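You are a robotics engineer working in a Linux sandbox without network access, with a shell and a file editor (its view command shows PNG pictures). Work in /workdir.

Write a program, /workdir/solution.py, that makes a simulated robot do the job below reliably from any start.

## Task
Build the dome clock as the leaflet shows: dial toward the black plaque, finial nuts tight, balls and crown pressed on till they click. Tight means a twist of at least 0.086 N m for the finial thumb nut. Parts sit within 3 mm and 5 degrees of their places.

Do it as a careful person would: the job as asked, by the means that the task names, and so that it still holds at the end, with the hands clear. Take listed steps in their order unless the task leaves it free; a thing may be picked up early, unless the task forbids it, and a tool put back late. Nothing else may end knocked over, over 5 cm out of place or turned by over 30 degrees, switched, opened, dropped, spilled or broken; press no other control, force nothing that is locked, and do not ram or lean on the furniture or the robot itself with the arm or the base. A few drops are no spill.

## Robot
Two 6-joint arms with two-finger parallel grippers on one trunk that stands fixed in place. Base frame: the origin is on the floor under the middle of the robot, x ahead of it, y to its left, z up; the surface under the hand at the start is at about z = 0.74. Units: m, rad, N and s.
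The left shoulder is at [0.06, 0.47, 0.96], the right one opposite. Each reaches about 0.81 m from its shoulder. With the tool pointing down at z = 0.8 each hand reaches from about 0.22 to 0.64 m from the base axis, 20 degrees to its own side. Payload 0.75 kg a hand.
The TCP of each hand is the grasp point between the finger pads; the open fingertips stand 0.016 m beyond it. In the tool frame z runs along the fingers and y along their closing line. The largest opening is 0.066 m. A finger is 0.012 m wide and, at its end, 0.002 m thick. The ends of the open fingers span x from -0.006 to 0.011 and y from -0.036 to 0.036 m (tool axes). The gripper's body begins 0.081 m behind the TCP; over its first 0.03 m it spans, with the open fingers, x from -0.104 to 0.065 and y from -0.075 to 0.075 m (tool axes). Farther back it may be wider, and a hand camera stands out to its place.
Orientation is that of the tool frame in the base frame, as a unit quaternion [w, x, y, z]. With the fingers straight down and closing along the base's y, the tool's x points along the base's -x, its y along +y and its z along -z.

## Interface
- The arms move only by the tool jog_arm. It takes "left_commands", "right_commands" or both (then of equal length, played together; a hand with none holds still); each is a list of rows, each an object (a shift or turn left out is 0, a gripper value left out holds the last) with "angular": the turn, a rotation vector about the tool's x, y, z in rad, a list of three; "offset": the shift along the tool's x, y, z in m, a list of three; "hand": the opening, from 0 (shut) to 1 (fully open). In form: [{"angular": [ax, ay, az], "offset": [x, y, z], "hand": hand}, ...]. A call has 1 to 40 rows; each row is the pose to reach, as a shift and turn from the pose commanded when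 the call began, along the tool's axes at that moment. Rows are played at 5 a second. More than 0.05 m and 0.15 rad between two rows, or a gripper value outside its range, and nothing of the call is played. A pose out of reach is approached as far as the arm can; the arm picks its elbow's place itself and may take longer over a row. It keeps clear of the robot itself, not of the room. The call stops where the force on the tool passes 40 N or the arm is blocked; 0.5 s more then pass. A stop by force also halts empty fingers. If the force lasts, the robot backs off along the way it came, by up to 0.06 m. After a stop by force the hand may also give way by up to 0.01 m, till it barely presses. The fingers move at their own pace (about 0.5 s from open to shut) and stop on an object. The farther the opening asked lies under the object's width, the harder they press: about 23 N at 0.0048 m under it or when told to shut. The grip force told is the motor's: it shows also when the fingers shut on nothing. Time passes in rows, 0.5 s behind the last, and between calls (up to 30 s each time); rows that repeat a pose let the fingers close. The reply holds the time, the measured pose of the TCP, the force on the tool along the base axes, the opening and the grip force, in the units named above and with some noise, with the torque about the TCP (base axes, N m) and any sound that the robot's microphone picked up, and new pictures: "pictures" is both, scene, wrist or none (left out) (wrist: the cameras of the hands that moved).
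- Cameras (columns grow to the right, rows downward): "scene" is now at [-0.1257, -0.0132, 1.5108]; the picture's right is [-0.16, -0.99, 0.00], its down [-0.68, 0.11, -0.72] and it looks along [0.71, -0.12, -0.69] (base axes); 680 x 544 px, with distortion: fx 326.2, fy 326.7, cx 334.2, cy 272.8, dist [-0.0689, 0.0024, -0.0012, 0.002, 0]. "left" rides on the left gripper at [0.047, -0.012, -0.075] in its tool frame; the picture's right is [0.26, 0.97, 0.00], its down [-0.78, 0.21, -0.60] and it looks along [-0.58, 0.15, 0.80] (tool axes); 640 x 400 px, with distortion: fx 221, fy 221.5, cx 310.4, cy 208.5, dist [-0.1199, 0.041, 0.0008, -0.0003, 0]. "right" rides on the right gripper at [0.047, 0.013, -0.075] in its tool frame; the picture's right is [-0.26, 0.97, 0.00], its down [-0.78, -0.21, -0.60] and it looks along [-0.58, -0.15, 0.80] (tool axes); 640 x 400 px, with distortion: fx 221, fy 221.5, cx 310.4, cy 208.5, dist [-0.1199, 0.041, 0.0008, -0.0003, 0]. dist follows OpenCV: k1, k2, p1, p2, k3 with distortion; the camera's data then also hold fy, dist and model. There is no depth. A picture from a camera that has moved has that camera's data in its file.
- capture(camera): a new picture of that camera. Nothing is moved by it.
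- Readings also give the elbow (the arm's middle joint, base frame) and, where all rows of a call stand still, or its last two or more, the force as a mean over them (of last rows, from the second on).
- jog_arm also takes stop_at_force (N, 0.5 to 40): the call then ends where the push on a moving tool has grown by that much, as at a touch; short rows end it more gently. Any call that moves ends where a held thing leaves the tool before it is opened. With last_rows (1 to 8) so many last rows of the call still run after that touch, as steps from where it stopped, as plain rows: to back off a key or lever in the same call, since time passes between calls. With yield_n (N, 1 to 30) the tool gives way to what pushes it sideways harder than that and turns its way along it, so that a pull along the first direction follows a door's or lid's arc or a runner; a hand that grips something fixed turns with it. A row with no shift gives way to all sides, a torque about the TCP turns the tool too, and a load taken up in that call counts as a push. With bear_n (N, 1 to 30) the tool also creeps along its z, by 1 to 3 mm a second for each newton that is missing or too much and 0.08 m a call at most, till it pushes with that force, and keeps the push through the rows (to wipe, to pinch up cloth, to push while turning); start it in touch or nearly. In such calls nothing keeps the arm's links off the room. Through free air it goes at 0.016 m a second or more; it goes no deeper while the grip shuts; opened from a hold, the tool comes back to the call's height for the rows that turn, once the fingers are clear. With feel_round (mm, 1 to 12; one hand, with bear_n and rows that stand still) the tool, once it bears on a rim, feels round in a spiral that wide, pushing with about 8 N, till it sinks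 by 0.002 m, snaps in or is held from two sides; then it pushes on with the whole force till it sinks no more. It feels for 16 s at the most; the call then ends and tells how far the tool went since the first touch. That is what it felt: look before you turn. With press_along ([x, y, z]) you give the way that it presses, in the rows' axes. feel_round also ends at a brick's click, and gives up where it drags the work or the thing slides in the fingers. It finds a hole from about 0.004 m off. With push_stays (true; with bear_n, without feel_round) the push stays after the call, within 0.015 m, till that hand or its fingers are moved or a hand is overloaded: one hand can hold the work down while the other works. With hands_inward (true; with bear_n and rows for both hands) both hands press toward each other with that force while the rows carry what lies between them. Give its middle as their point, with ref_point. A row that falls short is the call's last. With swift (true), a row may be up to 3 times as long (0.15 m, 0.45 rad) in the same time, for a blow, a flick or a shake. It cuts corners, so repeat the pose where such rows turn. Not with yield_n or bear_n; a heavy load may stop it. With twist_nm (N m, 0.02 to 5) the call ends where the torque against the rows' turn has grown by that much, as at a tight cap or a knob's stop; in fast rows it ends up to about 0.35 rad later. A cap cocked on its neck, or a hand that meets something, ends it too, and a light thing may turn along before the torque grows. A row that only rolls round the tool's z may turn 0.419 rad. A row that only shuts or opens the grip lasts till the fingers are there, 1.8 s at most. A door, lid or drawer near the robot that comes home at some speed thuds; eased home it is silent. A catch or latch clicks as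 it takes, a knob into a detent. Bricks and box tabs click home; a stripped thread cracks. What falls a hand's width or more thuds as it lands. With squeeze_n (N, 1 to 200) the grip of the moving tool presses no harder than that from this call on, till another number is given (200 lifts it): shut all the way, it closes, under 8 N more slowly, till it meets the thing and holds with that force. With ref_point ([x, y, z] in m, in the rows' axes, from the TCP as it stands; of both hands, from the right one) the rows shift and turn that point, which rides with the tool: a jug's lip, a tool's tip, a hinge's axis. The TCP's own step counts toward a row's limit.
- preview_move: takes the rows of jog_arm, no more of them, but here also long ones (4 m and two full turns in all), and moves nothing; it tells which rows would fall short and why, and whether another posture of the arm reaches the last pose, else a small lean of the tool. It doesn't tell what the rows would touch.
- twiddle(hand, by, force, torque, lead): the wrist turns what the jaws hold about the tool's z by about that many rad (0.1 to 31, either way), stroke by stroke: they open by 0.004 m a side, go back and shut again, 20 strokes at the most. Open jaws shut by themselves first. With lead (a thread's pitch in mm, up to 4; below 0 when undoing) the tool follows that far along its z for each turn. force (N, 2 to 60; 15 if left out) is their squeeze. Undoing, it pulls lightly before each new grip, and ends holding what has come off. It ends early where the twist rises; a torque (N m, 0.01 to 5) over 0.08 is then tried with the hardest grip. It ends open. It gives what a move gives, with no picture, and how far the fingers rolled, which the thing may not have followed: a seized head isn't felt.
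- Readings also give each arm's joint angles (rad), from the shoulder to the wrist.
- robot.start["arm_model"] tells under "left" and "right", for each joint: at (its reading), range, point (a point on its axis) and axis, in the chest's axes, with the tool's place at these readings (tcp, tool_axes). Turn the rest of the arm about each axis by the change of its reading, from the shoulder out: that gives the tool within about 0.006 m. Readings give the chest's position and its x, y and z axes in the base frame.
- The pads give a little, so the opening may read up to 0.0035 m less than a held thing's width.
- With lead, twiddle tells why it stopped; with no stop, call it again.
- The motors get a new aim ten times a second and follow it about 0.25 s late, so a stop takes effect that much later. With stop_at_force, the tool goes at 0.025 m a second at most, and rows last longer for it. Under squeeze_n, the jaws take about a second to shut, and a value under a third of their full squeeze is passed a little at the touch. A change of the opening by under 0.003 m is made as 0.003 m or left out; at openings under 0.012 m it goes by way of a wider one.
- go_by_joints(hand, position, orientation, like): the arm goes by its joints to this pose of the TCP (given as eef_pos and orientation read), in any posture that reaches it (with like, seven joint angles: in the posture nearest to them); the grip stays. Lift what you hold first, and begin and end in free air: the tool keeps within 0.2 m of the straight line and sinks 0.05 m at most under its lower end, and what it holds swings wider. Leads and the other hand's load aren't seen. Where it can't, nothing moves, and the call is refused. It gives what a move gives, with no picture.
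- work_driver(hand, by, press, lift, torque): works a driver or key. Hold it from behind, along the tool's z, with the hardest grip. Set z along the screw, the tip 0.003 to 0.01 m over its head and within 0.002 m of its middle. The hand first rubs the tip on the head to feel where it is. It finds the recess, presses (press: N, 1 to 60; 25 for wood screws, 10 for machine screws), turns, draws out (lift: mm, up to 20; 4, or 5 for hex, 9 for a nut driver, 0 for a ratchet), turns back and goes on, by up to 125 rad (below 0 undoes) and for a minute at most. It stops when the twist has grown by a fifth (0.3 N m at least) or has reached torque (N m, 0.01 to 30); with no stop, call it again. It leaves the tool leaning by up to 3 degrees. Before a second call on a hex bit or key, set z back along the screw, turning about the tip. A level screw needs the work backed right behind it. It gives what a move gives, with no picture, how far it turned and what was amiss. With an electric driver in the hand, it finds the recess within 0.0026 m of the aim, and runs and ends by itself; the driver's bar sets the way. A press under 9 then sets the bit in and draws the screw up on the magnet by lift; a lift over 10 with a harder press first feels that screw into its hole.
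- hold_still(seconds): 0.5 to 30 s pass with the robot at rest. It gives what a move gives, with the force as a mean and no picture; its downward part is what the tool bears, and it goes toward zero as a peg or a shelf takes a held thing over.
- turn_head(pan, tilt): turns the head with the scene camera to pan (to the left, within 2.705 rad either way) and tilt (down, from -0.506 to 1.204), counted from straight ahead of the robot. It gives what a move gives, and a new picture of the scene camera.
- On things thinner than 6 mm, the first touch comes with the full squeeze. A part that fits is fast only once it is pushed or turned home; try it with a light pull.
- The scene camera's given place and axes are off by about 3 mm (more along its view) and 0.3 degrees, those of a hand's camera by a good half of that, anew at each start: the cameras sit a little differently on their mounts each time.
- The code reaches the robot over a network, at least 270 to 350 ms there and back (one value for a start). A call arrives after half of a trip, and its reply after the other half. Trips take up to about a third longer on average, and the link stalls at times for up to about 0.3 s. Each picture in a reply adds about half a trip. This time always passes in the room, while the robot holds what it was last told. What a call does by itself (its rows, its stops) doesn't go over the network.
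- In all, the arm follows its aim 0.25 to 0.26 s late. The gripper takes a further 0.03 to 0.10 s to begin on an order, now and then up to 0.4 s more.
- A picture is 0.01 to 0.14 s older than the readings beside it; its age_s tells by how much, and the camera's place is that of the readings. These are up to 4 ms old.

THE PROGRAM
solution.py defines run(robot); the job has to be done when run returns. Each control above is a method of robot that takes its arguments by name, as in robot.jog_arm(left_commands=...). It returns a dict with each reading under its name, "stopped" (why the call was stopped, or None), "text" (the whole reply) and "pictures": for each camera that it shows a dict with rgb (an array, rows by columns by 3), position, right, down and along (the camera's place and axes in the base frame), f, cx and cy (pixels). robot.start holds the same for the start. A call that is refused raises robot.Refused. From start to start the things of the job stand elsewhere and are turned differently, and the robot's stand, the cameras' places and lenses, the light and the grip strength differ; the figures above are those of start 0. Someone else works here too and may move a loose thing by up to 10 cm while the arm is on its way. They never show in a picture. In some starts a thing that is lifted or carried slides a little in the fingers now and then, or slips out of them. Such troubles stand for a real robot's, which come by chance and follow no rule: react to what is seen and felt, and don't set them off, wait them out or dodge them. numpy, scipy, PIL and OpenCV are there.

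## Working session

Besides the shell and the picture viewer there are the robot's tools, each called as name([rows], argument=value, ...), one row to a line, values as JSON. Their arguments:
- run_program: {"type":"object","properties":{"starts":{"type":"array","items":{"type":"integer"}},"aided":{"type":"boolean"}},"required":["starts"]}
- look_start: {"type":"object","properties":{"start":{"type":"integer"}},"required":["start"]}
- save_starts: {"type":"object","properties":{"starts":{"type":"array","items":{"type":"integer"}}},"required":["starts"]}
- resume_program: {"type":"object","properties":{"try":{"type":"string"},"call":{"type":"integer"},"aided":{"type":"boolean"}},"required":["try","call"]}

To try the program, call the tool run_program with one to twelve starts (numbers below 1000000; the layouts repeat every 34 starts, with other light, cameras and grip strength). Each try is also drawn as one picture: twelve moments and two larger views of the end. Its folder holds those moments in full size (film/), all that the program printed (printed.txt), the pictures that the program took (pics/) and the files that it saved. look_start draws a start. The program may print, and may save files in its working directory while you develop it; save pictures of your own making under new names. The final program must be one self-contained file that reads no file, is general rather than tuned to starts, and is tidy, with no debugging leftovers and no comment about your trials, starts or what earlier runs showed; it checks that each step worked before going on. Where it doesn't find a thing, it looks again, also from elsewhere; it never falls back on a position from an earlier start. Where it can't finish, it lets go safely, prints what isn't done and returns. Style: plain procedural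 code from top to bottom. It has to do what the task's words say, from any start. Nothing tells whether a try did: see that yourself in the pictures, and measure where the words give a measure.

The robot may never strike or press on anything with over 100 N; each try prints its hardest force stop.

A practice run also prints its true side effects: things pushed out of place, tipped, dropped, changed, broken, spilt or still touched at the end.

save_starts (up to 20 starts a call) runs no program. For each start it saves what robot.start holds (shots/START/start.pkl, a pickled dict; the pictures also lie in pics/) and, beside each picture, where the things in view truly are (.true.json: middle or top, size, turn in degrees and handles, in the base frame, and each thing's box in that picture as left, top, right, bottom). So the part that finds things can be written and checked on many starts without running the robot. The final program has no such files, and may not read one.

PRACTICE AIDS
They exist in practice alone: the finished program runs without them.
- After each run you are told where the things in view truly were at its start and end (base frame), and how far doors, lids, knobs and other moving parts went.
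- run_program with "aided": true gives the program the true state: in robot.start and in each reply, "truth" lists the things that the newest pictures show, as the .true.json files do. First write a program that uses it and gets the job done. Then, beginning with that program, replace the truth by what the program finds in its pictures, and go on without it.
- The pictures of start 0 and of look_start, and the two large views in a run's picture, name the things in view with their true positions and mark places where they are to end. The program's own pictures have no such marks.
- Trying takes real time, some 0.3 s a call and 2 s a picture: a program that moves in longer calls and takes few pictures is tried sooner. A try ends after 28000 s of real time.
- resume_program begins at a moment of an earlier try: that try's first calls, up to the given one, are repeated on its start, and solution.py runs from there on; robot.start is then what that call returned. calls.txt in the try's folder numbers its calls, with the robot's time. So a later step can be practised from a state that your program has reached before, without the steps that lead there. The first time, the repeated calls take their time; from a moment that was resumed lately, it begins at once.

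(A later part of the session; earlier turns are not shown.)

```bash
cd /workdir; cat src/i_finding.py src/j_looking.py
```

```text
# ---------------------------------------------------------------- finding things in pictures

BOARD_TOP = 0.008
PLATFORM_REST = 0.0195
# The parts in the order in which they are sought; the small ones are told apart together.
GROUPS = [["pillar 1", "pillar 2"], ["platform"], ["movement"], ["pendulum"], ["dome"],
          ["ball 1", "ball 2", "ball 3", "ball 4", "nut 1", "nut 2", "crown"]]
# How each kind may rest: the tilt of its axis (degrees), the count of headings to try, and how unlikely that is.
RESTS = {"ball": [(0, 1, 0)], "nut": [(90, 12, 0), (0, 1, 0.12)], "crown": [(90, 12, 0)], "pillar": [(0, 1, 0)],
         "pendulum": [(0, 20, 0)], "platform": [(0, 24, 0)], "movement": [(0, 16, 0)], "dome": [(0, 1, 0)]}
# Points on the base's plaque and on the movement's dial: neither is brass, and both face their own -y.
FRONTS = {"base": box_piece((-12, 0, 12), (-78.7,), (5, 10)), "movement": box_piece((-16, -8, 8, 16), (-18.4,), (24, 47))}


def largest_blob(mask):
    labels, _ = ndimage.label(ndimage.binary_opening(mask > 0.5, iterations=2))
    sizes = np.bincount(labels.ravel(), minlength=2)
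    return np.argwhere(labels == 1 + sizes[1:].argmax())[:, ::-1]


def map_room(view):
    """Finds the table top and the leaflet that stands on it in the head's picture."""
    top = largest_blob(view["table"])
    if len(top) < 5000:
        raise RuntimeError("the table is not in sight")
    edges = ConvexHull(points_at_height(view, top, TABLE)[:, :2]).equations
    grid = np.stack(np.meshgrid(np.arange(0.1, 0.9, 0.01), np.arange(-0.8, 0.8, 0.01)), -1).reshape(-1, 2)
    below = points_at_height(view, np.stack(np.meshgrid(*map(np.arange, view["table"].shape[::-1])), -1), TABLE)
    room, shown = [-(points[..., :2] @ edges[:, :2].T + edges[:, 2]).max(-1) for points in (grid, below)]
    shown = shown > 0.01
    paper = largest_blob(shown & (view["rgb"].min(2) > 1.25 * np.median(sample(view["rgb"], top[None, ::20])[..., 1])))
    if len(paper) > 500:
        foot = np.array([(x, paper[paper[:, 0] == x, 1].max()) for x in np.unique(paper[:, 0])])
        foot = level = points_at_height(view, foot, TABLE)[:, :2]
        for limit in (0.04, 0.015, 0.006):
            slope, front = np.polyfit(level[:, 1], level[:, 0], 1)
            level = foot[foot[:, 0] < front + slope * foot[:, 1] + limit]
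        wall = grid[(np.abs(grid[:, 0] - front - slope * grid[:, 1] - 0.05) < 0.055)
                    & (grid[:, 1] > foot[:, 1].min() - 0.01) & (grid[:, 1] < foot[:, 1].max() + 0.01)]
        ROOM["leaflet"] = np.array([[x, y, z] for x, y in wall[::2] for z in np.arange(TABLE, TABLE + 0.29, 0.02)])
        room = np.minimum(room, KDTree(wall).query(grid)[0])
        shown &= cv2.fillConvexPoly(np.zeros_like(view["covered"]), cv2.convexHull(paper.astype(np.int32)), 1) == 0
    ROOM.update(table=grid[room > 0.001], inside=room[room > 0.001], shown=shown)


def find_wood(view):
    """Finds the board and the crown's block in the head's picture, by their colour and sizes."""
    wood = ndimage.binary_closing(view["wood"] * ROOM["shown"], iterations=2)
    for name, height, least, turn in (("board", BOARD_TOP, 1000, 0.06), ("block", 0.015, 60, 0.3)):
        blob = largest_blob(wood)
        if name not in THINGS and len(blob) > least:
            (x, y), (long, wide), angle = cv2.minAreaRect(points_at_height(view, blob, TABLE + height)[:, :2].astype(np.float32))
            put(name, pose_of([x, y, TABLE], rot_z((angle + 90 * (wide > long)) * DEG)), doubt_of(0.008, turn))
        if name in THINGS:
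            grown = place_of(THINGS[name]) @ np.diag([1.2, 1.2, 1.2, 1])
            wood &= paint(view, KINDS[name]["solid"], grown, np.zeros_like(view["covered"])) == 0


def find_disc(view):
    """Finds the base in the head's picture as the largest patch of brass; how it is turned stays open."""
    blob = largest_blob(view["brass"] * ROOM["shown"])
    if len(blob) < 400:
        raise RuntimeError("the base is not in sight")
    middle = np.median(points_at_height(view, blob, TABLE + 0.02), axis=0)
    turn = place_of(THINGS["base"])[:3, :3] if "base" in THINGS else None
    base = put("base", pose_of([middle[0], middle[1], TABLE], turn), doubt_of(0.015))
    base["features"] = base["features"][:1]


def find_rods(views, within):
    """Turns the base, by 'within' at most, so that its rods stand where the views show thin pale tips."""
    base, yaws = place_of(THINGS["base"]), np.arange(-within, within, DEG)
    tips = np.array([carry(spun(base, yaw), box_piece((-ROD, ROD), (0,), (ROD_TOP - 10, ROD_TOP - 4))) for yaw in yaws])
    for view in views:
        locate(view)
        blue = view["rgb"][..., 2]
        view["thin"] = np.clip(cv2.GaussianBlur(blue - cv2.morphologyEx(blue, cv2.MORPH_OPEN, np.ones((9, 9))), (0, 0), 1.5), 0, 30)
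    THINGS["base"]["stay"]["sightings"] = []
    put("base", spun(base, yaws[votes(views, tips, "thin")[0].sum(1).argmax()]), doubt_of(0.002, 0.04))
    for view in views:
        notice(view, ["base"])


def support(kind, spots):
    """How high above the table a thing rests at these spots."""
    if "board" not in THINGS:
        return np.zeros(spots.shape[:-1])
    board = place_of(THINGS["board"])
    local = np.abs((spots - board[:2, 3]) @ board[:2, :2])
    return (local < [0.115, 0.085]).all(-1) * (PLATFORM_REST if kind == "platform" else BOARD_TOP)


def brass_spots(views, kind, count):
    """The places where most views agree on brass at the height of such a thing's middle."""
    low, high = ROOM["table"].min(0) - 0.01, ROOM["table"].max(0) + 0.01
    grid = np.stack(np.meshgrid(*[np.arange(a, b, 0.003) for a, b in zip(low, high)]), -1)
    height = {"pendulum": 0.016, "nut": 0.008, "crown": 0.008}.get(kind, outer_body(kind)["middle"][2])
    shown, seen = votes(views, np.dstack([grid, TABLE + height + support(kind, grid)]))
    share = ndimage.gaussian_filter(shown / (seen + 0.3), {"pendulum": 4, "platform": 5, "movement": 4}.get(kind, 1.5))
    peaks = (share == ndimage.maximum_filter(share, 7)) & (share > 0.2)
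    spots = grid[peaks][np.argsort(-share[peaks])]
    return spots[KDTree(ROOM["table"]).query(spots)[0] < 0.015][:count]


def coarseness(view, point):
    """The size of a pixel at the point; infinite if the point is out of sight."""
    return norm(point - view["pose"][:3, 3]) / view["focal"][0] if in_sight(view, pixels_of(view, point)) else np.inf


def likeness(views, kind, pose):
    """How well such a thing at about this pose explains the nearest views, and where they would have it."""
    body = outer_body(kind)
    sizes = np.array([coarseness(view, carry(pose, body["middle"])) for view in views])
    total, weights, place = 0.0, 1e-9, 1e-9 * pose[:3, 3]
    for k in np.argsort(sizes)[:min(4, np.isfinite(sizes).sum())]:
        score, moved = match(views[k], body, "brass", pose, 0.006 + 0.2 * body["radius"])
        total, weights, place = total + score / sizes[k], weights + 1 / sizes[k], place + moved[:3, 3] / sizes[k]
    return total / (weights + 50), pose_of(place / weights, pose[:3, :3])


def best_rest(views, kind, spot):
    """The likeliest way for such a thing to rest at the spot: its score and pose."""
    best = (-1.0, None)
    for tilt, count, odd in RESTS[kind]:
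        for k in range(count // max(KINDS[kind]["turns"], 1)):
            pose = shifted(resting(kind, spot, tilt * DEG, k * 2 * np.pi / count), support(kind, spot) * UP)
            score, pose = likeness(views, kind, pose)
            best = max(best, (score - odd, pose), key=lambda found: found[0])
    return best


def put_at_rest(name, pose, shift, turn):
    """Notes a thing on the table; the turn of a round one that stands upright doesn't matter."""
    return put(name, pose, doubt_of(shift, turn if KINDS[kind_named(name)]["turns"] or not upright(pose) else 0.002))


def find(names, views):
    """Seeks the named things among the brass that nothing else accounts for."""
    kinds = [kind_named(name) for name in names]
    for name in set(names) & set(THINGS):
        THINGS.pop(name)["stay"]["sightings"] = []
    for view in views:
        locate(view)
    clear = [without_others(view) for view in views]
    spots = brass_spots(clear, kinds[0], 2 * len(names) + 4)
    rests = {kind: [best_rest(clear, kind, spot) for spot in spots] for kind in set(kinds)}
    scores = np.array([[score for score, _ in rests[kind]] for kind in kinds])
    for row, column in zip(*linear_sum_assignment(scores, maximize=True)):
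        if scores[row, column] > 0.4:
            put_at_rest(names[row], rests[kinds[row]][column][1], 0.004, 0.25)
    for view in views:
        notice(view, names)


def find_turn(thing, views, within):
    """Finds how a part on the base is turned and tilted, by fits from many first guesses."""
    first, best = place_of(thing), (-1.0, None)
    tilts = (-0.06, 0, 0.06) if thing["kind"] == "pendulum" else (0,)
    spread = doubt_of(0.0007, 0.05, 0.04 if thing["kind"] == "pendulum" else 0.003, 0.0004)
    for view in views:
        locate(view)
    for yaw in np.arange(-within, within + DEG, 4 * DEG):
        for tilt in [(x, y) for x in tilts for y in tilts]:
            found = fit(views[0], thing["features"], twisted(pose_of(first[:3, 3], rot_z(yaw_of(first) + yaw)),
                                                             np.r_[0, 0, 0, tilt, 0]), spread, (4, 3, 2))
            counts = [fit(view, thing["features"], found["pose"], spread / 4, (2,))["count"] for view in views[1:]]
            best = max(best, (found["count"] + sum(counts), found["pose"]), key=lambda option: option[0])
    features, where = thing["features"], thing["where"]
    put(thing["name"], best[1], spread / [1, 1, 1, 2, 2, 2]).update(features=features, where=where)
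    return sum(thing["name"] in notice(view, [thing["name"]]) for view in views)


def front_evidence(thing, views):
    """Above 0 if the views show the plaque or the dial where the thing's pose has it, below 0 if they show it opposite."""
    evidence = 0.0
    for sign, pose in ((1, place_of(thing)), (-1, spun(place_of(thing), np.pi))):
        points = carry(pose, FRONTS[thing["kind"]])
        for view in views:
            facing = -unit(view["pose"][:3, 3] - points[0]) @ pose[:3, 1]
            brass, seen = votes([without_others(view, thing["name"])], points[None])
            if facing > 0.2:
                evidence += sign * facing * np.mean(seen - 2 * brass) * 0.001 / coarseness(view, points.mean(0))
    return evidence


def turn_about(thing):
    """Takes a thing's front to be where its back was thought to be; what it carries stays where it is."""
    for rider in riders(thing["name"]):
        rider["mount"] = spun(np.eye(4), np.pi) @ rider["mount"]
    put(thing["name"], spun(place_of(thing), np.pi), doubt_of(0.002, 0.03))


# ---------------------------------------------------------------- going to look

# Poses of the left hand (the right one mirrors them) from which its camera overlooks the table: x, y, heading, lean.
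OVERLOOKS = ((0.36, 0.38, 0, -15), (0.45, 0.42, -90, 0), (0.40, 0.20, -30, -15), (0.40, 0.12, 30, 0))


def take_in(view):
    """Measures what the view shows, and forgets the loose things that it shows to be gone."""
    view["seen"] = notice(view)
    for thing in list(THINGS.values()):
        if thing["where"] == "loose" and thing["name"] not in view["seen"] and gone(thing, view):
            if thing["name"] == "base":
                raise RuntimeError("the base is no longer where it was")
            del THINGS[thing["name"]]
    return view


def look(hand):
    return take_in(picture(hand))


def overview():
    for hand in HANDS:
        travel(hand, PARKED)
    return view_of(order("turn_head", pan=0.0, tilt=0.85), "scene")


def open_wide(hand):
    if not held_by(hand) and width_now(hand) < WIDEST - 0.004:
        set_opening(hand, WIDEST)


def high_views():
    views = []
    for hand in HANDS:
        side = -MIRROR[hand]
        open_wide(hand)
        for x, y, heading, lean in OVERLOOKS:
            travel(hand, true_joints(hand, pose_of([x, side * y, TABLE + 0.29], tool_rot(side * heading * DEG, lean * DEG))))
            views.append(picture(hand))
    return views


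def look_at(point, distance, earlier=(), hands=HANDS, side=None):
    """A picture of the point from about so far: from unlike the earlier views, or along the line 'side' either way."""
    options, cloud = [], obstacles()
    sights = [unit(point - view["pose"][:3, 3]) for view in earlier]
    for hand in hands:
        for lean in (-30, -10, 10, 30, 45):
            for heading in range(0, 360, 20):
                for more in (0, 0.05, 0.12):
                    rot = tool_rot(heading * DEG, lean * DEG)
                    tool = pose_of(point - (distance + more) * rot[:, 2], rot)
                    q, sight = true_joints(hand, tool), unit(point - carry(tool, MOUNT[hand][:3, 3]))
                    if strain(q) < 2:
                        cost = strain(q) + 15 * more + 0.1 * norm(q - joints_now(hand)) + 0.2 * abs(lean - 5) * DEG
                        cost += sum(2 * np.exp(-(norm(sight - other) / 0.6) ** 2) for other in sights)
                        options.append((cost + (0 if side is None else 4 * (1 - abs(sight @ side))), hand, q))
    for _, hand, q in sorted(options, key=lambda option: option[0]):
        if clearance(hand, q, WIDEST, cloud, limit=0.03) > 0.02:
            open_wide(hand)
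            travel(hand, q)
            return picture(hand)
    raise RuntimeError("no hand can get a look there")


def middle_of(thing):
    return carry(place_of(thing), outer_body(thing["kind"])["middle"])


def look_round(point, distance, hands):
    """One view of the point for each entry of 'hands', all from different sides."""
    views = []
    for choice in hands:
        views.append(look_at(point, distance, views, choice))
    return views


def missing():
    return [names for names in ([name for name in group if name not in THINGS] for group in GROUPS) if names]


def search(views):
    """Finds the parts that are missing, first in these views, and makes sure of them from close by."""
    sought = missing()
    for names in sought:
        find(names, views)
    for _ in range(2):
        if missing():
            views = views + [take_in(overview())] + [take_in(view) for view in high_views()]
            for names in missing():
                find(names, views)
    for names in sought:
        count = len(views)
        for name in names:
            if name in THINGS and min(coarseness(view, middle_of(THINGS[name])) for view in views) > 0.001:
                views = views + [look_at(middle_of(THINGS[name]), 0.09)]
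                notice(views[-1])
        if len(views) > count:
            find(names, views)


def survey():
    """Finds everything on the table, and with that the errors of the arms and cameras."""
    for hand in HANDS:
        play(hand, [shifted(ARMS[hand]["aim"], max(0.01, TABLE + 0.32 - ARMS[hand]["aim"][2, 3]) * UP)])
    views = [overview()]
    map_room(views[0])
    find_disc(views[0])
    find_wood(views[0])
    views += high_views()
    for view in views:
        notice(view)
    find_rods(views, np.pi / 2)
    search(views)
    if "board" in THINGS and "platform" in THINGS:
        if carry(inverse(place_of(THINGS["board"])), middle_of(THINGS["platform"]))[1] < 0:
            turn_about(THINGS["board"])


def take_stock():
    """Looks the table over again after something was lost or moved."""
    view = overview()
    if "base" not in notice(view) or gone(THINGS["base"], view):
        find_disc(view)
        notice(view, ["base"])
        settle_base(30 * DEG)
    take_in(view)
    find_wood(view)
    search([view])


def settle_base(within):
    """Measures the base from several sides after it was moved, and may have turned by 'within'."""
    views = look_round(middle_of(THINGS["base"]) + 0.03 * UP, 0.13, [["left"], ["left"], ["right"], ["right"]])
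    if not any(["base" in take_in(view)["seen"] for view in views]):
        raise RuntimeError("the base is not where it was expected")
    find_rods(views, within)


def check_front(name):
    """Makes sure, from the side, which way the plaque or the dial faces."""
    thing, views = THINGS[name], []
    for _ in range(3):
        views.append(take_in(look_at(middle_of(thing), 0.13, views, side=place_of(thing)[:3, 1])))
        evidence = front_evidence(thing, views) if name in THINGS else 0
        if abs(evidence) > 0.4:
            return turn_about(thing) if evidence < 0 else None
    raise RuntimeError("the front of the %s can't be made out" % name)


def examine(name, within, hands=HANDS):
    """Measures a part on the base from two sides, or three at need; it may have turned by 'within'."""
    watch("base", doubt_of(0.0015, 0.02))
    thing, views = watch(name, doubt_of(0.001)), []
    point = carry(place_of(thing), thing["features"][0][0]["middle"])
    for count in range(4):
        views.append(look_at(point, 0.075, views, hands if count == 0 else HANDS))
        notice(views[-1], ["base"])
        if count and find_turn(thing, views, within) >= 2:
            return thing
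    raise RuntimeError("the %s doesn't show on the base as it should" % name)
```

```bash
cd /workdir; cat src/k_handling.py
```

```text
# ---------------------------------------------------------------- taking things and setting them down

# Where a part is tried when it doesn't go in at once.
SEARCH = [np.zeros(3)] + [radius * MM * np.array([np.cos(a), np.sin(a), 0])
                          for radius, count in ((1.1, 6), (2.2, 8)) for a in np.arange(count) * 2 * np.pi / count + radius]


def tool_for(thing, pose, height=0.0):
    """The tool's pose that has the held thing so high above this pose."""
    return shifted(pose, height * UP) @ inverse(thing["in_hand"])


def squared(in_hand, plan):
    """A pose in the hand once the pads have centred the thing and turned it square to them."""
    pinch = carry(plan["grip"], plan["pad"])
    rot = rot_between(in_hand[:3, :3] @ plan["grip"][:3, 1], np.array([0, 1.0, 0])) @ in_hand[:3, :3]
    return pose_of(carry(in_hand, pinch) * [1, 0, 1] - rot @ pinch, rot)


def measure_held(thing, view, shift):
    """Corrects the thing's pose in the hand by a picture; it may have slid between the pads by about 'shift'."""
    tool, turn = view["tool"], 0.002 if thing["kind"] == "ball" else 20 * shift
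    lever = np.eye(6)
    lever[:3, 3:] = np.cross(np.eye(3), thing["in_hand"][:3, 3] - thing["hold"]["pad"]).T
    axes = np.kron(np.eye(2), tool[:3, :3]) @ lever
    spread = np.array([shift, 0.0005, shift, 0.3 * turn, turn, 0.3 * turn])
    found = fit(view, KINDS[thing["kind"]]["features"], tool @ thing["in_hand"], axes @ np.diag(spread ** 2) @ axes.T)
    if found["share"] > 0.5:
        thing["in_hand"] = inverse(tool) @ found["pose"]
    return found["share"] > 0.5


def lower(hand, goal, heights, steer=0.6):
    """Steps down through these heights above the goal, steering with the wrist. False at a touch."""
    for height in heights:
        if not sink(hand, shifted(goal, height * UP)):
            return False
        nudge(hand, steer * np.clip(miss(hand, goal), -0.003, 0.003))
    return True


def rise(hand, height):
    """Straight up, slowly at first."""
    start = tool_now(hand)
    if height > 0.02:
        slide(hand, shifted(start, 0.012 * UP), pace=0.006, learn=False)
    return slide(hand, shifted(start, height * UP), pace=0.015)


def reach_for(thing, plan):
    """Brings the open fingers round the thing, making sure on the way that it is still there."""
    hand, was = plan["hand"], place_of(thing)
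    ARMS[hand]["point"] = plan["pad"]
    open_wide(hand)
    travel(hand, plan["take"]["path"][-1])
    seen = thing["name"] in look(hand)["seen"]
    set_opening(hand, plan["opening"])
    for height in (0.035, 0.012):
        if not seen or gap(was, place_of(thing)) > 0.008:
            if thing["where"] == "loose" and thing["name"] != "base":
                THINGS.pop(thing["name"], None)
            raise RuntimeError("the %s is not where it was" % thing["kind"])
        slide(hand, shifted(place_of(thing) @ plan["grip"], height * UP))
        if height > 0.02:
            seen = thing["name"] in look(hand)["seen"] or thing["name"] in THINGS
    lower(hand, place_of(thing) @ plan["grip"], (0.005, 0))


def grasp(thing, plan):
    """Shuts the fingers on the thing, and checks by their opening that they have it."""
    hand = plan["hand"]
    reach_for(thing, plan)
    set_opening(hand, 0)
    if abs(width_now(hand) - plan["width"]) > 0.003:
        set_opening(hand, plan["opening"])
        if thing["where"] == "loose" and thing["name"] != "base":
            del THINGS[thing["name"]]
        raise RuntimeError("the fingers didn't shut on the %s" % thing["kind"])


def take(thing, plan):
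    hand = plan["hand"]
    grasp(thing, plan)
    thing.update(where=hand, in_hand=squared(inverse(tool_now(hand)) @ place_of(thing), plan), width=plan["width"],
                 hold={key: plan[key] for key in ("pad", "width", "opening")} | {"cost": 0.0})
    rise(hand, LIFT)
    measure_held(thing, picture(hand), 0.001)


def bring(thing, plan, goal):
    """Carries the held thing to the top of the plan's way down to the goal."""
    hand = plan["hand"]
    ARMS[hand]["point"] = thing["in_hand"][:3, 3]
    q = true_joints(hand, tool_for(thing, goal, plan["set"]["rise"]), plan["set"]["path"][-1])
    travel(hand, plan["set"]["path"][-1] if q is None else q)


def set_down(thing, plan):
    """Sets the held thing on the table at the plan's goal and sees where it came to rest."""
    hand, goal = plan["hand"], plan["goal"]
    bring(thing, plan, goal)
    measure_held(thing, look(hand), 0.0007)
    for height in (0.03, 0.012):
        slide(hand, tool_for(thing, goal, height))
    lower(hand, tool_for(thing, goal), (0.005, 0.002, 0, -0.002))
    put_at_rest(thing["name"], goal, 0.003, 0.2)
    set_opening(hand, plan["opening"] - 0.004)
    rise(hand, LIFT)
    open_wide(hand)
    if thing["name"] not in look(hand)["seen"]:
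        THINGS.pop(thing["name"], None)
        raise RuntimeError("the %s didn't stay where it was set down" % thing["kind"])


def shift_aside(name, onward):
    """Moves the thing to a free place from which 'onward' has a good plan. False if there is none."""
    thing = THINGS[name]
    plan = plan_stop(thing, onward)
    if plan and thing["where"] not in HANDS:
        take(thing, plan)
    if plan:
        set_down(thing, plan)
    return bool(plan)


def make_ready(name, onward):
    """The plan that 'onward' makes for the thing, after stops on the table to turn it or bring it nearer where need be."""
    for stops in range(5):
        if name not in THINGS:
            raise RuntimeError("the %s is not to be found" % kind_named(name))
        plan = onward(starting_pose(THINGS[name]))
        if plan and plan["cost"] < 6 + 3 * stops:
            return plan
        if not shift_aside(name, onward):
            break
    if not plan:
        raise RuntimeError("no hand can bring the %s to its place" % kind_named(name))
    return plan


def let_down(thing, seat, entry, short):
    """Lets the held thing down to its seat. It meets its mate 'entry' above the seat, and may stop 'short' of it."""
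    hand = thing["where"]
    near = np.arange(entry + 0.001, max(entry - 0.009, short + 0.003), -0.003)
    heights = [*near, *np.arange(near[-1] - 0.012, short + 0.008, -0.015), short + 0.002, short, short - 0.002]
    for offset in SEARCH:
        goal = shifted(tool_for(thing, seat), offset)
        slide(hand, shifted(goal, (entry + 0.010) * UP))
        align(hand, shifted(goal, (entry + 0.0045) * UP), 0.0004)
        lower(hand, goal, heights, steer=0)
        if -miss(hand, goal)[2] < short + min(0.003, 0.4 * (entry - short)):
            return
        slide(hand, shifted(goal, (entry + 0.018) * UP), pace=0.01, learn=False)
    raise RuntimeError("the %s doesn't go on" % thing["kind"])


def seat_part(name, host, mounts, entry, drop, short=0.0, steepest=None):
    """Fetches a part and lets it down onto its host, at the handiest of these poses in the host's frame.

    The fingers still hold it then, but it counts as built. Tells the plan that was followed.
    """
    def onward(pose):
        return plan_carry(THINGS[name], pose, place_of(THINGS[host]) @ np.array(mounts), drop, steepest)

    watch("base", doubt_of(0.001, 0.015))
    plan = make_ready(name, onward)
    thing, hand, mount = THINGS[name], plan["hand"], inverse(place_of(THINGS[host])) @ plan["goal"]
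    if thing["where"] not in HANDS:
        preview(plan)
        take(thing, plan)

    def seat():
        pose = place_of(THINGS[host]) @ mount
        return pose_of(pose[:3, 3], rot_between(pose[:3, 2], UP) @ pose[:3, :3])

    bring(thing, plan, seat())
    for height in np.linspace(drop, entry + 0.02, 2 + int((drop - entry) / 0.06))[1:]:
        measure_held(thing, look(hand), 0.0007)
        slide(hand, tool_for(thing, seat(), height))
    measure_held(thing, look(hand), 0.0004)
    let_down(thing, seat(), entry, short)
    fasten(thing, host, place_of(THINGS[host]) @ mount)
    return plan


def preview(plan):
    """A look at the seat with the empty hand, from the posture in which the part will come."""
    hand, cloud = plan["hand"], obstacles()
    for q in plan["set"]["path"][-2:]:
        if clearance(hand, q, WIDEST, cloud) > 0.008:
            open_wide(hand)
            travel(hand, q)
            look(hand)
            return


def leave(plan):
    """Lets go of a part that has been seated."""
    set_opening(plan["hand"], plan["opening"] - 0.004)
    rise(plan["hand"], min(plan["set"]["rise"], LIFT))


def press_on(thing, top, opening):
    """Presses on the thing's top with the fingertips, harder and harder till it clicks. False if it doesn't."""
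    point, cloud, places = np.array([0.0045, 0, 0.016]), obstacles([thing["name"]]), []
    for hand in HANDS:
        for lean in (0, 15 * DEG):
            for heading in np.arange(SPOKES) * 2 * np.pi / SPOKES:
                rot = tool_rot(heading, lean)
                place = station(hand, pose_of(carry(place_of(thing), top * UP) - rot @ point, rot), 0.05)
                if place["path"]:
                    places.append((place["cost"] + 4 * lean + 0.1 * norm(place["path"][-1] - joints_now(hand)), place))
    places = [(cost + crowding(place, opening, cloud), place) for cost, place in sorted(places, key=lambda pair: pair[0])[:40]]
    cost, place = min(places, key=lambda pair: pair[0], default=(np.inf, None))
    if cost == np.inf:
        raise RuntimeError("no hand can press on the %s" % thing["kind"])
    hand, goal = place["hand"], place["tool"]
    ARMS[hand]["point"], NOW["heard"] = point, ""
    set_opening(hand, opening)
    travel(hand, place["path"][-1])
    for height in (0.025, 0.011):
        slide(hand, shifted(goal, height * UP))
    align(hand, shifted(goal, 0.005 * UP), 0.0006)
    lower(hand, goal, (0.002, 0, -0.002, -0.004), steer=0)
    for force in (6, 10, 14, 18, 22, 26, 30):
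        if NOW["heard"] or norm(miss(hand, goal)) > 0.009 or not press(hand, goal, force):
            break
    rise(hand, 0.05)
    return "snap" in NOW["heard"] or "click" in NOW["heard"]
```

```bash
cd /workdir; cat src/l_steps.py; cat dev/H.py; cat dev/lg.py dev/v.py
```

```text
# ---------------------------------------------------------------- bringing the base within reach of both hands

BASE_RADIUS = 0.079
# What it costs to clear a kind of thing out of the base's way.
BOTHER = {"board": np.inf, "block": np.inf, "pillar": 3.0, "platform": 3.0, "dome": 3.0, "nut": 0.3}


def distance_to_way(points, start, end):
    way = end - start
    share = np.clip((points[:, :2] - start) @ way / max(way @ way, 1e-9), 0, 1)
    return np.linalg.norm(points[:, :2] - start - share[:, None] * way, axis=1)


def in_the_way(goal):
    """The things that the base would come near if it slid straight to the goal."""
    start = place_of(THINGS["base"])[:2, 3]
    return [thing for thing in THINGS.values() if thing["name"] != "base" and thing["where"] == "loose"
            and distance_to_way(carry(place_of(thing), KINDS[thing["kind"]]["skin"][::7]), start, goal[:2, 3]).min()
            < BASE_RADIUS + 0.014]


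def awkwardness(pose):
    """How hard the clock is to build there: each rod has to be near one shoulder, and the middle near both."""
    points = carry(pose, MM * np.array([[0, 0, 0], [-ROD, 0, 0], [ROD, 0, 0]]))[:, :2]
    spans = np.array([np.linalg.norm(points - SHOULDER[hand][:2], axis=1) for hand in HANDS])
    tall = [middle_of(THINGS["dome"])[None]] if "dome" in THINGS else []
    room = np.linalg.norm(np.vstack(tall + [ROOM["leaflet"], [[9, 9, 9]]])[:, :2] - points[0], axis=1).min()
    return (max(spans[:, 1:].min(0).max() - 0.49, 0) / 0.035) ** 2 + (max(spans[:, 0].max() - 0.54, 0) / 0.035) ** 2 \
        + (max(0.26 - room, 0) / 0.06) ** 2


def work_pose():
    """The best pose for the base, counting the trouble of getting it there; None if it had best stay."""
    here, spots = place_of(THINGS["base"]), ROOM["table"]
    best = (awkwardness(here) - 1.5, None)
    for spot in spots[(ROOM["inside"] > BASE_RADIUS + 0.012) & (spots[:, 0] < 0.47) & (np.abs(spots[:, 1]) < 0.1)]:
        poses = [pose_of([*spot, TABLE], rot_z(yaw_of(here) + turn)) for turn in np.arange(-90, 91, 15) * DEG]
        cost, pose = min(((awkwardness(pose) + 0.6 * abs(wrap(yaw_of(pose) - yaw_of(here))), pose) for pose in poses),
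                         key=lambda option: option[0])
        if cost < best[0]:
            cost += sum(BOTHER.get(thing["kind"], 1.0) for thing in in_the_way(pose))
            best = min(best, (cost, pose), key=lambda option: option[0])
    return best[1]


def plan_drag(goal):
    """A grip on the base's socket with which one hand can slide it to the goal, turning it as far as that hand can."""
    here, cloud, best = place_of(THINGS["base"]), obstacles(["base"]), {"cost": np.inf}
    own, twist = carry(here, KINDS["base"]["skin"]), twist_between(here, goal)
    for share in (1, 0.5, 0):
        end = twisted(here, twist * [1, 1, 1, 1, 1, share])
        for hand in HANDS:
            for grip in grips_on("base", here):
                take = station(hand, here @ grip["grip"], LIFT)
                cost = take["cost"] + 3 * (1 - share) * abs(twist[5])
                way = [between(here, end, part) @ grip["grip"] for part in np.linspace(0, 1, 7)]
                path = cost < best["cost"] and joints_along(hand, way + [shifted(way[-1], LIFT * UP)], take["path"][0])
                if path:
                    cost += max(map(strain, path))
                    if cost < best["cost"]:
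                        cost += crowding(take, grip["opening"], cloud, own) + crowding({"hand": hand, "path": path, "crowding": None},
                                                                                       grip["opening"], cloud)
                    if cost < best["cost"]:
                        best = dict(grip, cost=cost, hand=hand, take=take, goal=end)
    if best["cost"] == np.inf:
        raise RuntimeError("no hand can take hold of the base")
    return best


def drag(plan):
    base, hand = THINGS["base"], plan["hand"]
    grasp(base, plan)
    start, grip = place_of(base), inverse(place_of(base)) @ tool_now(hand)
    count = 1 + int(max(gap(start, plan["goal"]) / 0.05, abs(twist_between(start, plan["goal"])[5]) / 0.5))
    for k in range(1, count + 1):
        if not slide(hand, shifted(between(start, plan["goal"], k / count) @ grip, 0.001 * UP), pace=0.008, learn=False):
            break
        if abs(width_now(hand) - plan["width"]) > 0.003:
            break
    rest(hand)
    pose = tool_now(hand) @ inverse(grip)
    put("base", pose_of([*pose[:2, 3], TABLE], rot_z(yaw_of(pose))), doubt_of(0.004))["features"] = base["features"][:1]
    set_opening(hand, plan["opening"])
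    rise(hand, LIFT)
    settle_base(60 * DEG)


def keep_free(start, end):
    spots = ROOM["table"]
    spots = spots[distance_to_way(spots, start[:2, 3], end[:2, 3]) < BASE_RADIUS + 0.015]
    ROOM["reserved"] = np.c_[spots, np.full(len(spots), TABLE)]


def place_base():
    """Slides the base to where both hands reach it, clearing loose parts out of its way."""
    for _ in range(4):
        goal = work_pose()
        if goal is None:
            break
        keep_free(place_of(THINGS["base"]), goal)
        for thing in in_the_way(goal):
            if not shift_aside(thing["name"], lambda pose: plan_carry(thing, pose, all_round(pose, 4), LIFT)):
                raise RuntimeError("the %s can't be moved out of the base's way" % thing["kind"])
        drag(plan_drag(goal))
    keep_free(place_of(THINGS["base"]), place_of(THINGS["base"]))
    check_front("base")


# ---------------------------------------------------------------- the steps of the leaflet

# Heights of the seats above the base's underside (mm), and where the balls sit on the pendulum.
PILLAR_SEAT, PLATFORM_SEAT, DOME_SEAT = 28.0, 98.0, 19.5
PINS = [spun(np.eye(4), (45 + 90 * k) * DEG) @ pose_of([PIN_CIRCLE * MM, 0, 18 * MM]) for k in range(4)]


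def built(kind):
    return [thing for thing in THINGS.values() if thing["kind"] == kind and thing["where"] in ("built", "watched")]


def next_of(kind):
    """The name of a part of this kind that is still to be put on: one in a hand, else the nearest."""
    left = [thing for thing in THINGS.values() if thing["kind"] == kind and thing["where"] in ("loose", *HANDS)]
    if not left:
        raise RuntimeError("a %s is not to be found" % kind)
    return min(left, key=lambda thing: (thing["where"] == "loose") * gap(place_of(thing), place_of(THINGS["base"])))["name"]


def vacant(seats, host, kind):
    places = [inverse(place_of(THINGS[host])) @ place_of(thing) for thing in built(kind)]
    return [seat for seat in seats if all(gap(seat, place) > 0.01 for place in places)]


def on_rods(height):
    return [pose_of(MM * np.array([side * ROD, 0, height])) for side in (-1, 1)]


def fit_pendulum():
    if not built("pendulum"):
        leave(seat_part("pendulum", "base", all_round(pose_of([0, 0, 28 * MM]), 4), (SOCKET_TOP - 28) * MM, 0.10))
    examine("pendulum", 8 * DEG)


def fit_balls():
    """Opposite pins take their balls in turn, so that the pendulum leans as little as can be."""
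    while True:
        for ball in built("ball"):
            for _ in range(0 if ball["clicked"] else 2):
                ball["clicked"] = ball["clicked"] or press_on(ball, 0.0187, 0)
                examine("pendulum", 44 * DEG)
            if not ball["clicked"]:
                raise RuntimeError("a ball doesn't click")
        pins = vacant(PINS, "pendulum", "ball")
        if not pins:
            return
        if len(pins) == 3:
            pins = [max(pins, key=lambda pin: gap(pin, built("ball")[0]["mount"]))]
        name = next_of("ball")
        leave(seat_part(name, "pendulum", [pose for pin in pins for pose in all_round(pin)], 0.006, 0.075))
        THINGS[name]["clicked"] = False


def true_pendulum():
    """Turns the pendulum by its knob till its arms stand midway between the rods."""
    for _ in range(4):
        pendulum, base = THINGS["pendulum"], place_of(THINGS["base"])
        turn = wrap(yaw_of(base) - yaw_of(place_of(pendulum)), np.pi / 2)
        if abs(turn) < 2 * DEG:
            break
        goal = pose_of(place_of(pendulum)[:3, 3], rot_z(yaw_of(place_of(pendulum)) + turn))
        plan = plan_carry(pendulum, place_of(pendulum), [goal], LIFT)
        if not plan:
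            raise RuntimeError("no hand can turn the pendulum")
        grasp(pendulum, plan)
        slide(plan["hand"], goal @ inverse(place_of(pendulum)) @ tool_now(plan["hand"]), pace=0.01, learn=False)
        put("pendulum", goal, doubt_of(0.001))
        leave(plan)
        examine("pendulum", 20 * DEG)
    fasten(THINGS["pendulum"], "base", place_of(THINGS["pendulum"]))


def fit_pillars():
    while len(built("pillar")) < 2:
        seats = [pose for seat in vacant(on_rods(PILLAR_SEAT), "base", "pillar") for pose in all_round(seat)]
        leave(seat_part(next_of("pillar"), "base", seats, (ROD_TOP - PILLAR_SEAT) * MM, 0.125))


def fit_platform():
    leave(seat_part("platform", "base", all_round(pose_of([0, 0, PLATFORM_SEAT * MM]), 2), (ROD_TOP - PLATFORM_SEAT) * MM, 0.07))


def pinch_line(hand):
    """The upright plane midway between the pads, as a level direction and a distance along it."""
    tool = tool_now(hand)
    return tool[:2, 1], tool[:2, 1] @ carry(tool, ARMS[hand]["point"])[:2]


def regrip(hand, foot, back):
    """Opens, rolls back and shuts on the nut again. Each grip tells more of where its foot is, which is corrected."""
    last = pinch_line(hand)
    foot[:2] += last[0] * (last[1] - last[0] @ foot[:2])
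    rest(hand, opening=0.026)
    if back:
        roll(hand, back)
    for attempt in range(3):
        if attempt:
            set_opening(hand, 0.026)
        for _ in range(4):
            off, high = foot - carry(tool_now(hand), ARMS[hand]["point"]), tool_now(hand)[2, 3] - foot[2] - 0.0205
            if norm(off[:2]) < 0.001 and -0.0015 < high < 0.004:
                break
            rest(hand, off, np.clip(high / 0.003, -1, 1))
        set_opening(hand, 0)
        if not 0.011 < width_now(hand) < 0.019:
            raise RuntimeError("the fingers have lost the nut")
        line = pinch_line(hand)
        if abs(np.linalg.det([last[0], line[0]])) > 0.5:
            foot[:2] = np.linalg.solve([last[0], line[0]], [last[1], line[1]])
        else:
            foot[:2] += line[0] * (line[1] - line[0] @ foot[:2])
        if abs(carry(inverse(tool_now(hand)), foot + 0.0105 * UP)[0] - ARMS[hand]["point"][0]) < 0.0017:
            break
    rest(hand, down=np.clip(high / 0.003, -0.3, 0.8))


def twist_now(hand):
    return NOW["reply"][hand + "_wrist_torque"][2]


def screw_down(nut, hand):
    """Runs the nut down its rod stroke by stroke, then turns it slowly till the twist shows that it is tight."""
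    foot, free = place_of(nut)[:3, 3].copy(), []
    ARMS[hand]["point"] = np.array([0.001, 0, 0.01])
    rest(hand, down=1.0)
    for _ in range(22):
        left = 2.6 - MIRROR[hand] * joints_now(hand)[5]
        count, stiff = max(int(left / 1.2), 1), False
        for _ in range(count):
            stiff = not roll(hand, left / count, twist_nm=0.2) or (len(free) > 3 and twist_now(hand) > np.median(free) + 0.075)
            if stiff:
                break
            free.append(twist_now(hand))
        if stiff:
            regrip(hand, foot, min(0.0, 0.5 - MIRROR[hand] * joints_now(hand)[5]))
            twists = [0.0, 0.0]
            for _ in range(14):
                roll(hand, 0.08)
                twists.append(twist_now(hand) - np.median(free))
                if np.median(twists[-3:]) > 0.115:
                    rest(hand, opening=0.026)
                    return foot
        regrip(hand, foot, -2.6 - MIRROR[hand] * joints_now(hand)[5])
    raise RuntimeError("a nut doesn't get tight")


def fit_nuts():
    while len(built("nut")) < 2:
        name = next_of("nut")
        seats = [pose for seat in vacant(on_rods(PLATFORM_SEAT + 3), "base", "nut") for pose in all_round(seat)]
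        plan = seat_part(name, "base", seats, (ROD_TOP - PLATFORM_SEAT - 3) * MM, 0.06, short=0.005, steepest=0)
        was = place_of(THINGS[name])[:3, 3]
        foot = screw_down(THINGS[name], plan["hand"])
        rise(plan["hand"], 0.06)
        put("base", shifted(place_of(THINGS["base"]), foot - was), doubt_of(0.008))["features"] = KINDS["base"]["features"][:1]
        for view in look_round(middle_of(THINGS["base"]), 0.16, [[plan["hand"]], HANDS]):
            take_in(view)
        examine_platform()


def examine_platform():
    """The platform shows how the base is turned, once the nuts hide the rods."""
    platform, base = THINGS["platform"], THINGS["base"]
    mount = platform["mount"] if platform["where"] == "built" else inverse(place_of(base)) @ place_of(platform)
    pose = place_of(examine("platform", 32 * DEG))
    put("base", pose_of(place_of(base)[:3, 3], rot_z(yaw_of(pose) - yaw_of(mount))), doubt_of(0.001, 0.01))
    fasten(platform, "base", pose)


def fit_movement():
    if not built("movement"):
        if THINGS["movement"]["where"] == "loose":
            check_front("movement")
        platform = examine("platform", 4 * DEG)
        turn = np.pi * (place_of(platform)[:3, 1] @ place_of(THINGS["base"])[:3, 1] < 0)
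        leave(seat_part("movement", "platform", [pose_of([0, 0, 3 * MM], rot_z(turn))], 0.010, 0.07))
        fasten(platform, "base", place_of(platform))
    examine("movement", 4 * DEG)


def fit_crown():
    if not built("crown"):
        leave(seat_part("crown", "movement", all_round(pose_of([0, 0, 64.2 * MM])), 0.0078, 0.06))
    if not (press_on(THINGS["crown"], 0.0257, 0.009) or press_on(THINGS["crown"], 0.0257, 0.009)):
        raise RuntimeError("the crown doesn't click")
    fasten(THINGS["movement"], "base", place_of(THINGS["movement"]))


def fit_dome():
    leave(seat_part("dome", "base", all_round(pose_of([0, 0, DOME_SEAT * MM])), 0.0085, 0.205))


STEPS = [("finding the parts", survey), ("placing the base", place_base), ("the pendulum", fit_pendulum), ("the balls", fit_balls),
         ("turning the pendulum true", true_pendulum), ("the pillars", fit_pillars), ("the platform", fit_platform),
         ("the nuts", fit_nuts), ("the movement", fit_movement), ("the crown", fit_crown), ("the dome", fit_dome)]
"""dev harness: logs every call, keeps replies (pictures included) for later."""
import sys, time, traceback
sys.path.insert(0,'/workdir/dev')
from du import *
import S
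L={'f':None,'n':0,'replies':[],'tag':'','t0':0}
def say(*a,show=False):
    print(*a,file=L['f'],flush=True)
    if show: print(*a)
def tag(t): L['tag']=t; say('##',t)
def brief(r,h):
    p=S.tool_now(h)
    return f"{h[0].upper()} {np.round(p[:3,3]*1000,1)} F{r[h+'_wrist_force']} T{r[h+'_wrist_torque']} w{r[h+'_gripper_width']*1000:.1f} g{r[h+'_gripper_force']}"
def begin(robot,n=0):
    L.update(f=open('log.txt','w'),n=n,replies=[],t0=time.time())
    S.NOW.update(robot=robot,reply=robot.start)
    for h in HANDS: S.ARMS[h]['aim']=read_pose(robot.start,h)
    L['replies'].append(dict(robot.start,tag='start',n=n))
    inner=S.order
    def order(control,**a):
        try: r=inner(control,**a)
        except robot.Refused as e:
            say('REFUSED',control,e); raise
        L['n']+=1
        h=a.get('hand') or ('left' if 'left_commands' in a else 'right' if 'right_commands' in a else None)
        extra=[l for l in r['text'].split('\n') if l and not l.startswith(('left_','right_','chest','head','time')) and 'joints allow' not in l]
        opts={k:v for k,v in a.items() if not k.endswith('commands') and k not in('hand','position','orientation','like') and v!='none'}
        say(f"{L['n']:4d} {r.get('time',0):6.1f}/{time.time()-L['t0']:.0f} {control[:6]}{len(a.get(str(h)+'_commands',[]))}",brief(r,h) if h and h+'_eef_pos' in r else '',opts or '',r['stopped'] or '',extra or '')
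        k=dict(r,tag=L['tag'],n=L['n'],errors={c:e.copy() for c,e in S.ERRORS.items()},args=a)
        if r.get('pictures'):
            k['things']={t['name']:(t['kind'],t['where'],S.place_of(t)) for t in S.THINGS.values()}
            k['pictures']={c:dict(p,rgb=cv2.imencode('.jpg',p['rgb'][...,::-1],[cv2.IMWRITE_JPEG_QUALITY,97,cv2.IMWRITE_JPEG_SAMPLING_FACTOR,cv2.IMWRITE_JPEG_SAMPLING_FACTOR_444])[1]) for c,p in r['pictures'].items()}
        L['replies'].append(k)
        if r.get('truth'): L['truth']=r['truth']
        return r
    S.order=order
    return order
def end():
    pickle.dump(L['replies'],open('log.pkl','wb')); say('real time %.0f'%(time.time()-L['t0']))
STATE=('THINGS','STAYS','DOUBT','ERRORS','ARMS','ROOM','COLOUR_GAIN')
def checkpoint(name):
    pickle.dump((L['n'],{k:getattr(S,k) for k in STATE}),open(f'ck_{name}.pkl','wb')); say('CHECKPOINT',name,L['n'])
def restore(path):
    n,d=pickle.load(open(path,'rb')); L['n']=n
    for k,v in d.items():
        o=getattr(S,k)
        if isinstance(o,list): o[:]=v
        else: o.clear(); o.update(v)
def guarded(f):
    def run(robot):
        begin(robot)
        try: f(robot)
        except Exception: say(traceback.format_exc()[-900:],show=True)
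        finally: end()
    return run
def replies(run):
    R=pickle.load(open(glob.glob(f'/workdir/runs/{run}*/log.pkl')[0],'rb'))
    return {r['n']:r for r in R}
def view_at(R,n,cam=None,errors=True):
    r=R[n]; cam=cam or list(r['pictures'])[0]; p=r['pictures'][cam]
    if p['rgb'].ndim<3: p['rgb']=cv2.imdecode(p['rgb'],1)[...,::-1]
    if errors and 'errors' in r:
        for c,e in r['errors'].items(): S.ERRORS[c]=e.copy()
    v=view_of(r,cam); v['n']=n; v['tag']=r['tag']; v['things']=r.get('things'); return v
def ori(az,lean=0): return rot_z(az*DEG)@rot_y(-lean*DEG)@FLIP[:3,:3]
def azim(h,p): return np.degrees(np.arctan2(p[1]-SHOULDER[h][1],p[0]-SHOULDER[h][0]))


def true(*names):
    for t in L.get('truth',[]):
        if NAMES.get(t['name']) in names: say('   TRUE',t['name'],t['centre'],'yaw',t['yaw'],'tilt',t['tilt'],t['foot_top_z'],{k:v for k,v in t.items() if k not in('name','centre','yaw','tilt','foot_top_z','box','size')})
"""lg.py run [from] [to]: compact log"""
import sys,re,glob
a=int(sys.argv[2]) if len(sys.argv)>2 else 0; b=int(sys.argv[3]) if len(sys.argv)>3 else 99999; n=0; out=[]
for l in open(glob.glob(f'/workdir/runs/{sys.argv[1]}*/log.txt')[0]):
    m=re.match(r' *(\d+) +[\d./]+ (\w+) ',l)
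    if m: n=int(m.group(1))
    if not a<=n<=b: continue
    l=re.sub(r", 'press_along': \[[^]]*\]","",l.rstrip()); l=re.sub(r' T\[[^]]*\]','',l) if 'T' not in sys.argv[4:] else l; l=l.replace("{'pictures': 'wrist'}",'pic').replace('jog_ar','j'); l=re.sub(r' +',' ',l)
    if l.startswith(' at') and out: out[-1]+=' |'+l.replace('heard','')
    else: out.append(l)
print('\n'.join(x[:260] for x in out))
"""v.py run n1,n2,... [half mm] [thing|tcp] [size]: rectified crops with the believed outlines"""
import sys; sys.path.insert(0,'/workdir/dev')
from H import *
R=replies(sys.argv[1]); ns=[int(x) for x in sys.argv[2].split(',')]; half=float(sys.argv[3])/1000 if len(sys.argv)>3 else 0; what=sys.argv[4] if len(sys.argv)>4 else 'tcp'; size=int(sys.argv[5]) if len(sys.argv)>5 else 400
ims=[]; ns=[next(m for m in sorted(R) if m>=n and R[m].get('pictures')) for n in ns]
for n in ns:
    v=view_at(R,n); items=[(b,p) for k,w,p in v['things'].values() for b,st in KINDS[k]['features'] if carry(inverse(v['pose'])@p,b['middle'])[2]>0.02]
    if not half:
        ims.append(overlay(v,items,box=(0,0)+v['rgb'].shape[1::-1],zoom=1)); continue
    c=carry(v['tool'],[.003,0,float(what[3:] or 12)/1000]) if what.startswith('tcp') else carry(v['things'][what][2],KINDS[v['things'][what][0]]['solid']['middle'])
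    up=None if abs(unit(c-v['pose'][:3,3])[2])<.8 else -v['tool'][:3,0]
    ims.append(show(v,c,half,items,size,up=up,gain=1.3,step=6))
sheet(ims,min(len(ims),(1280//ims[0].size[0])),'/workdir/tmp/v.png',ns)
```

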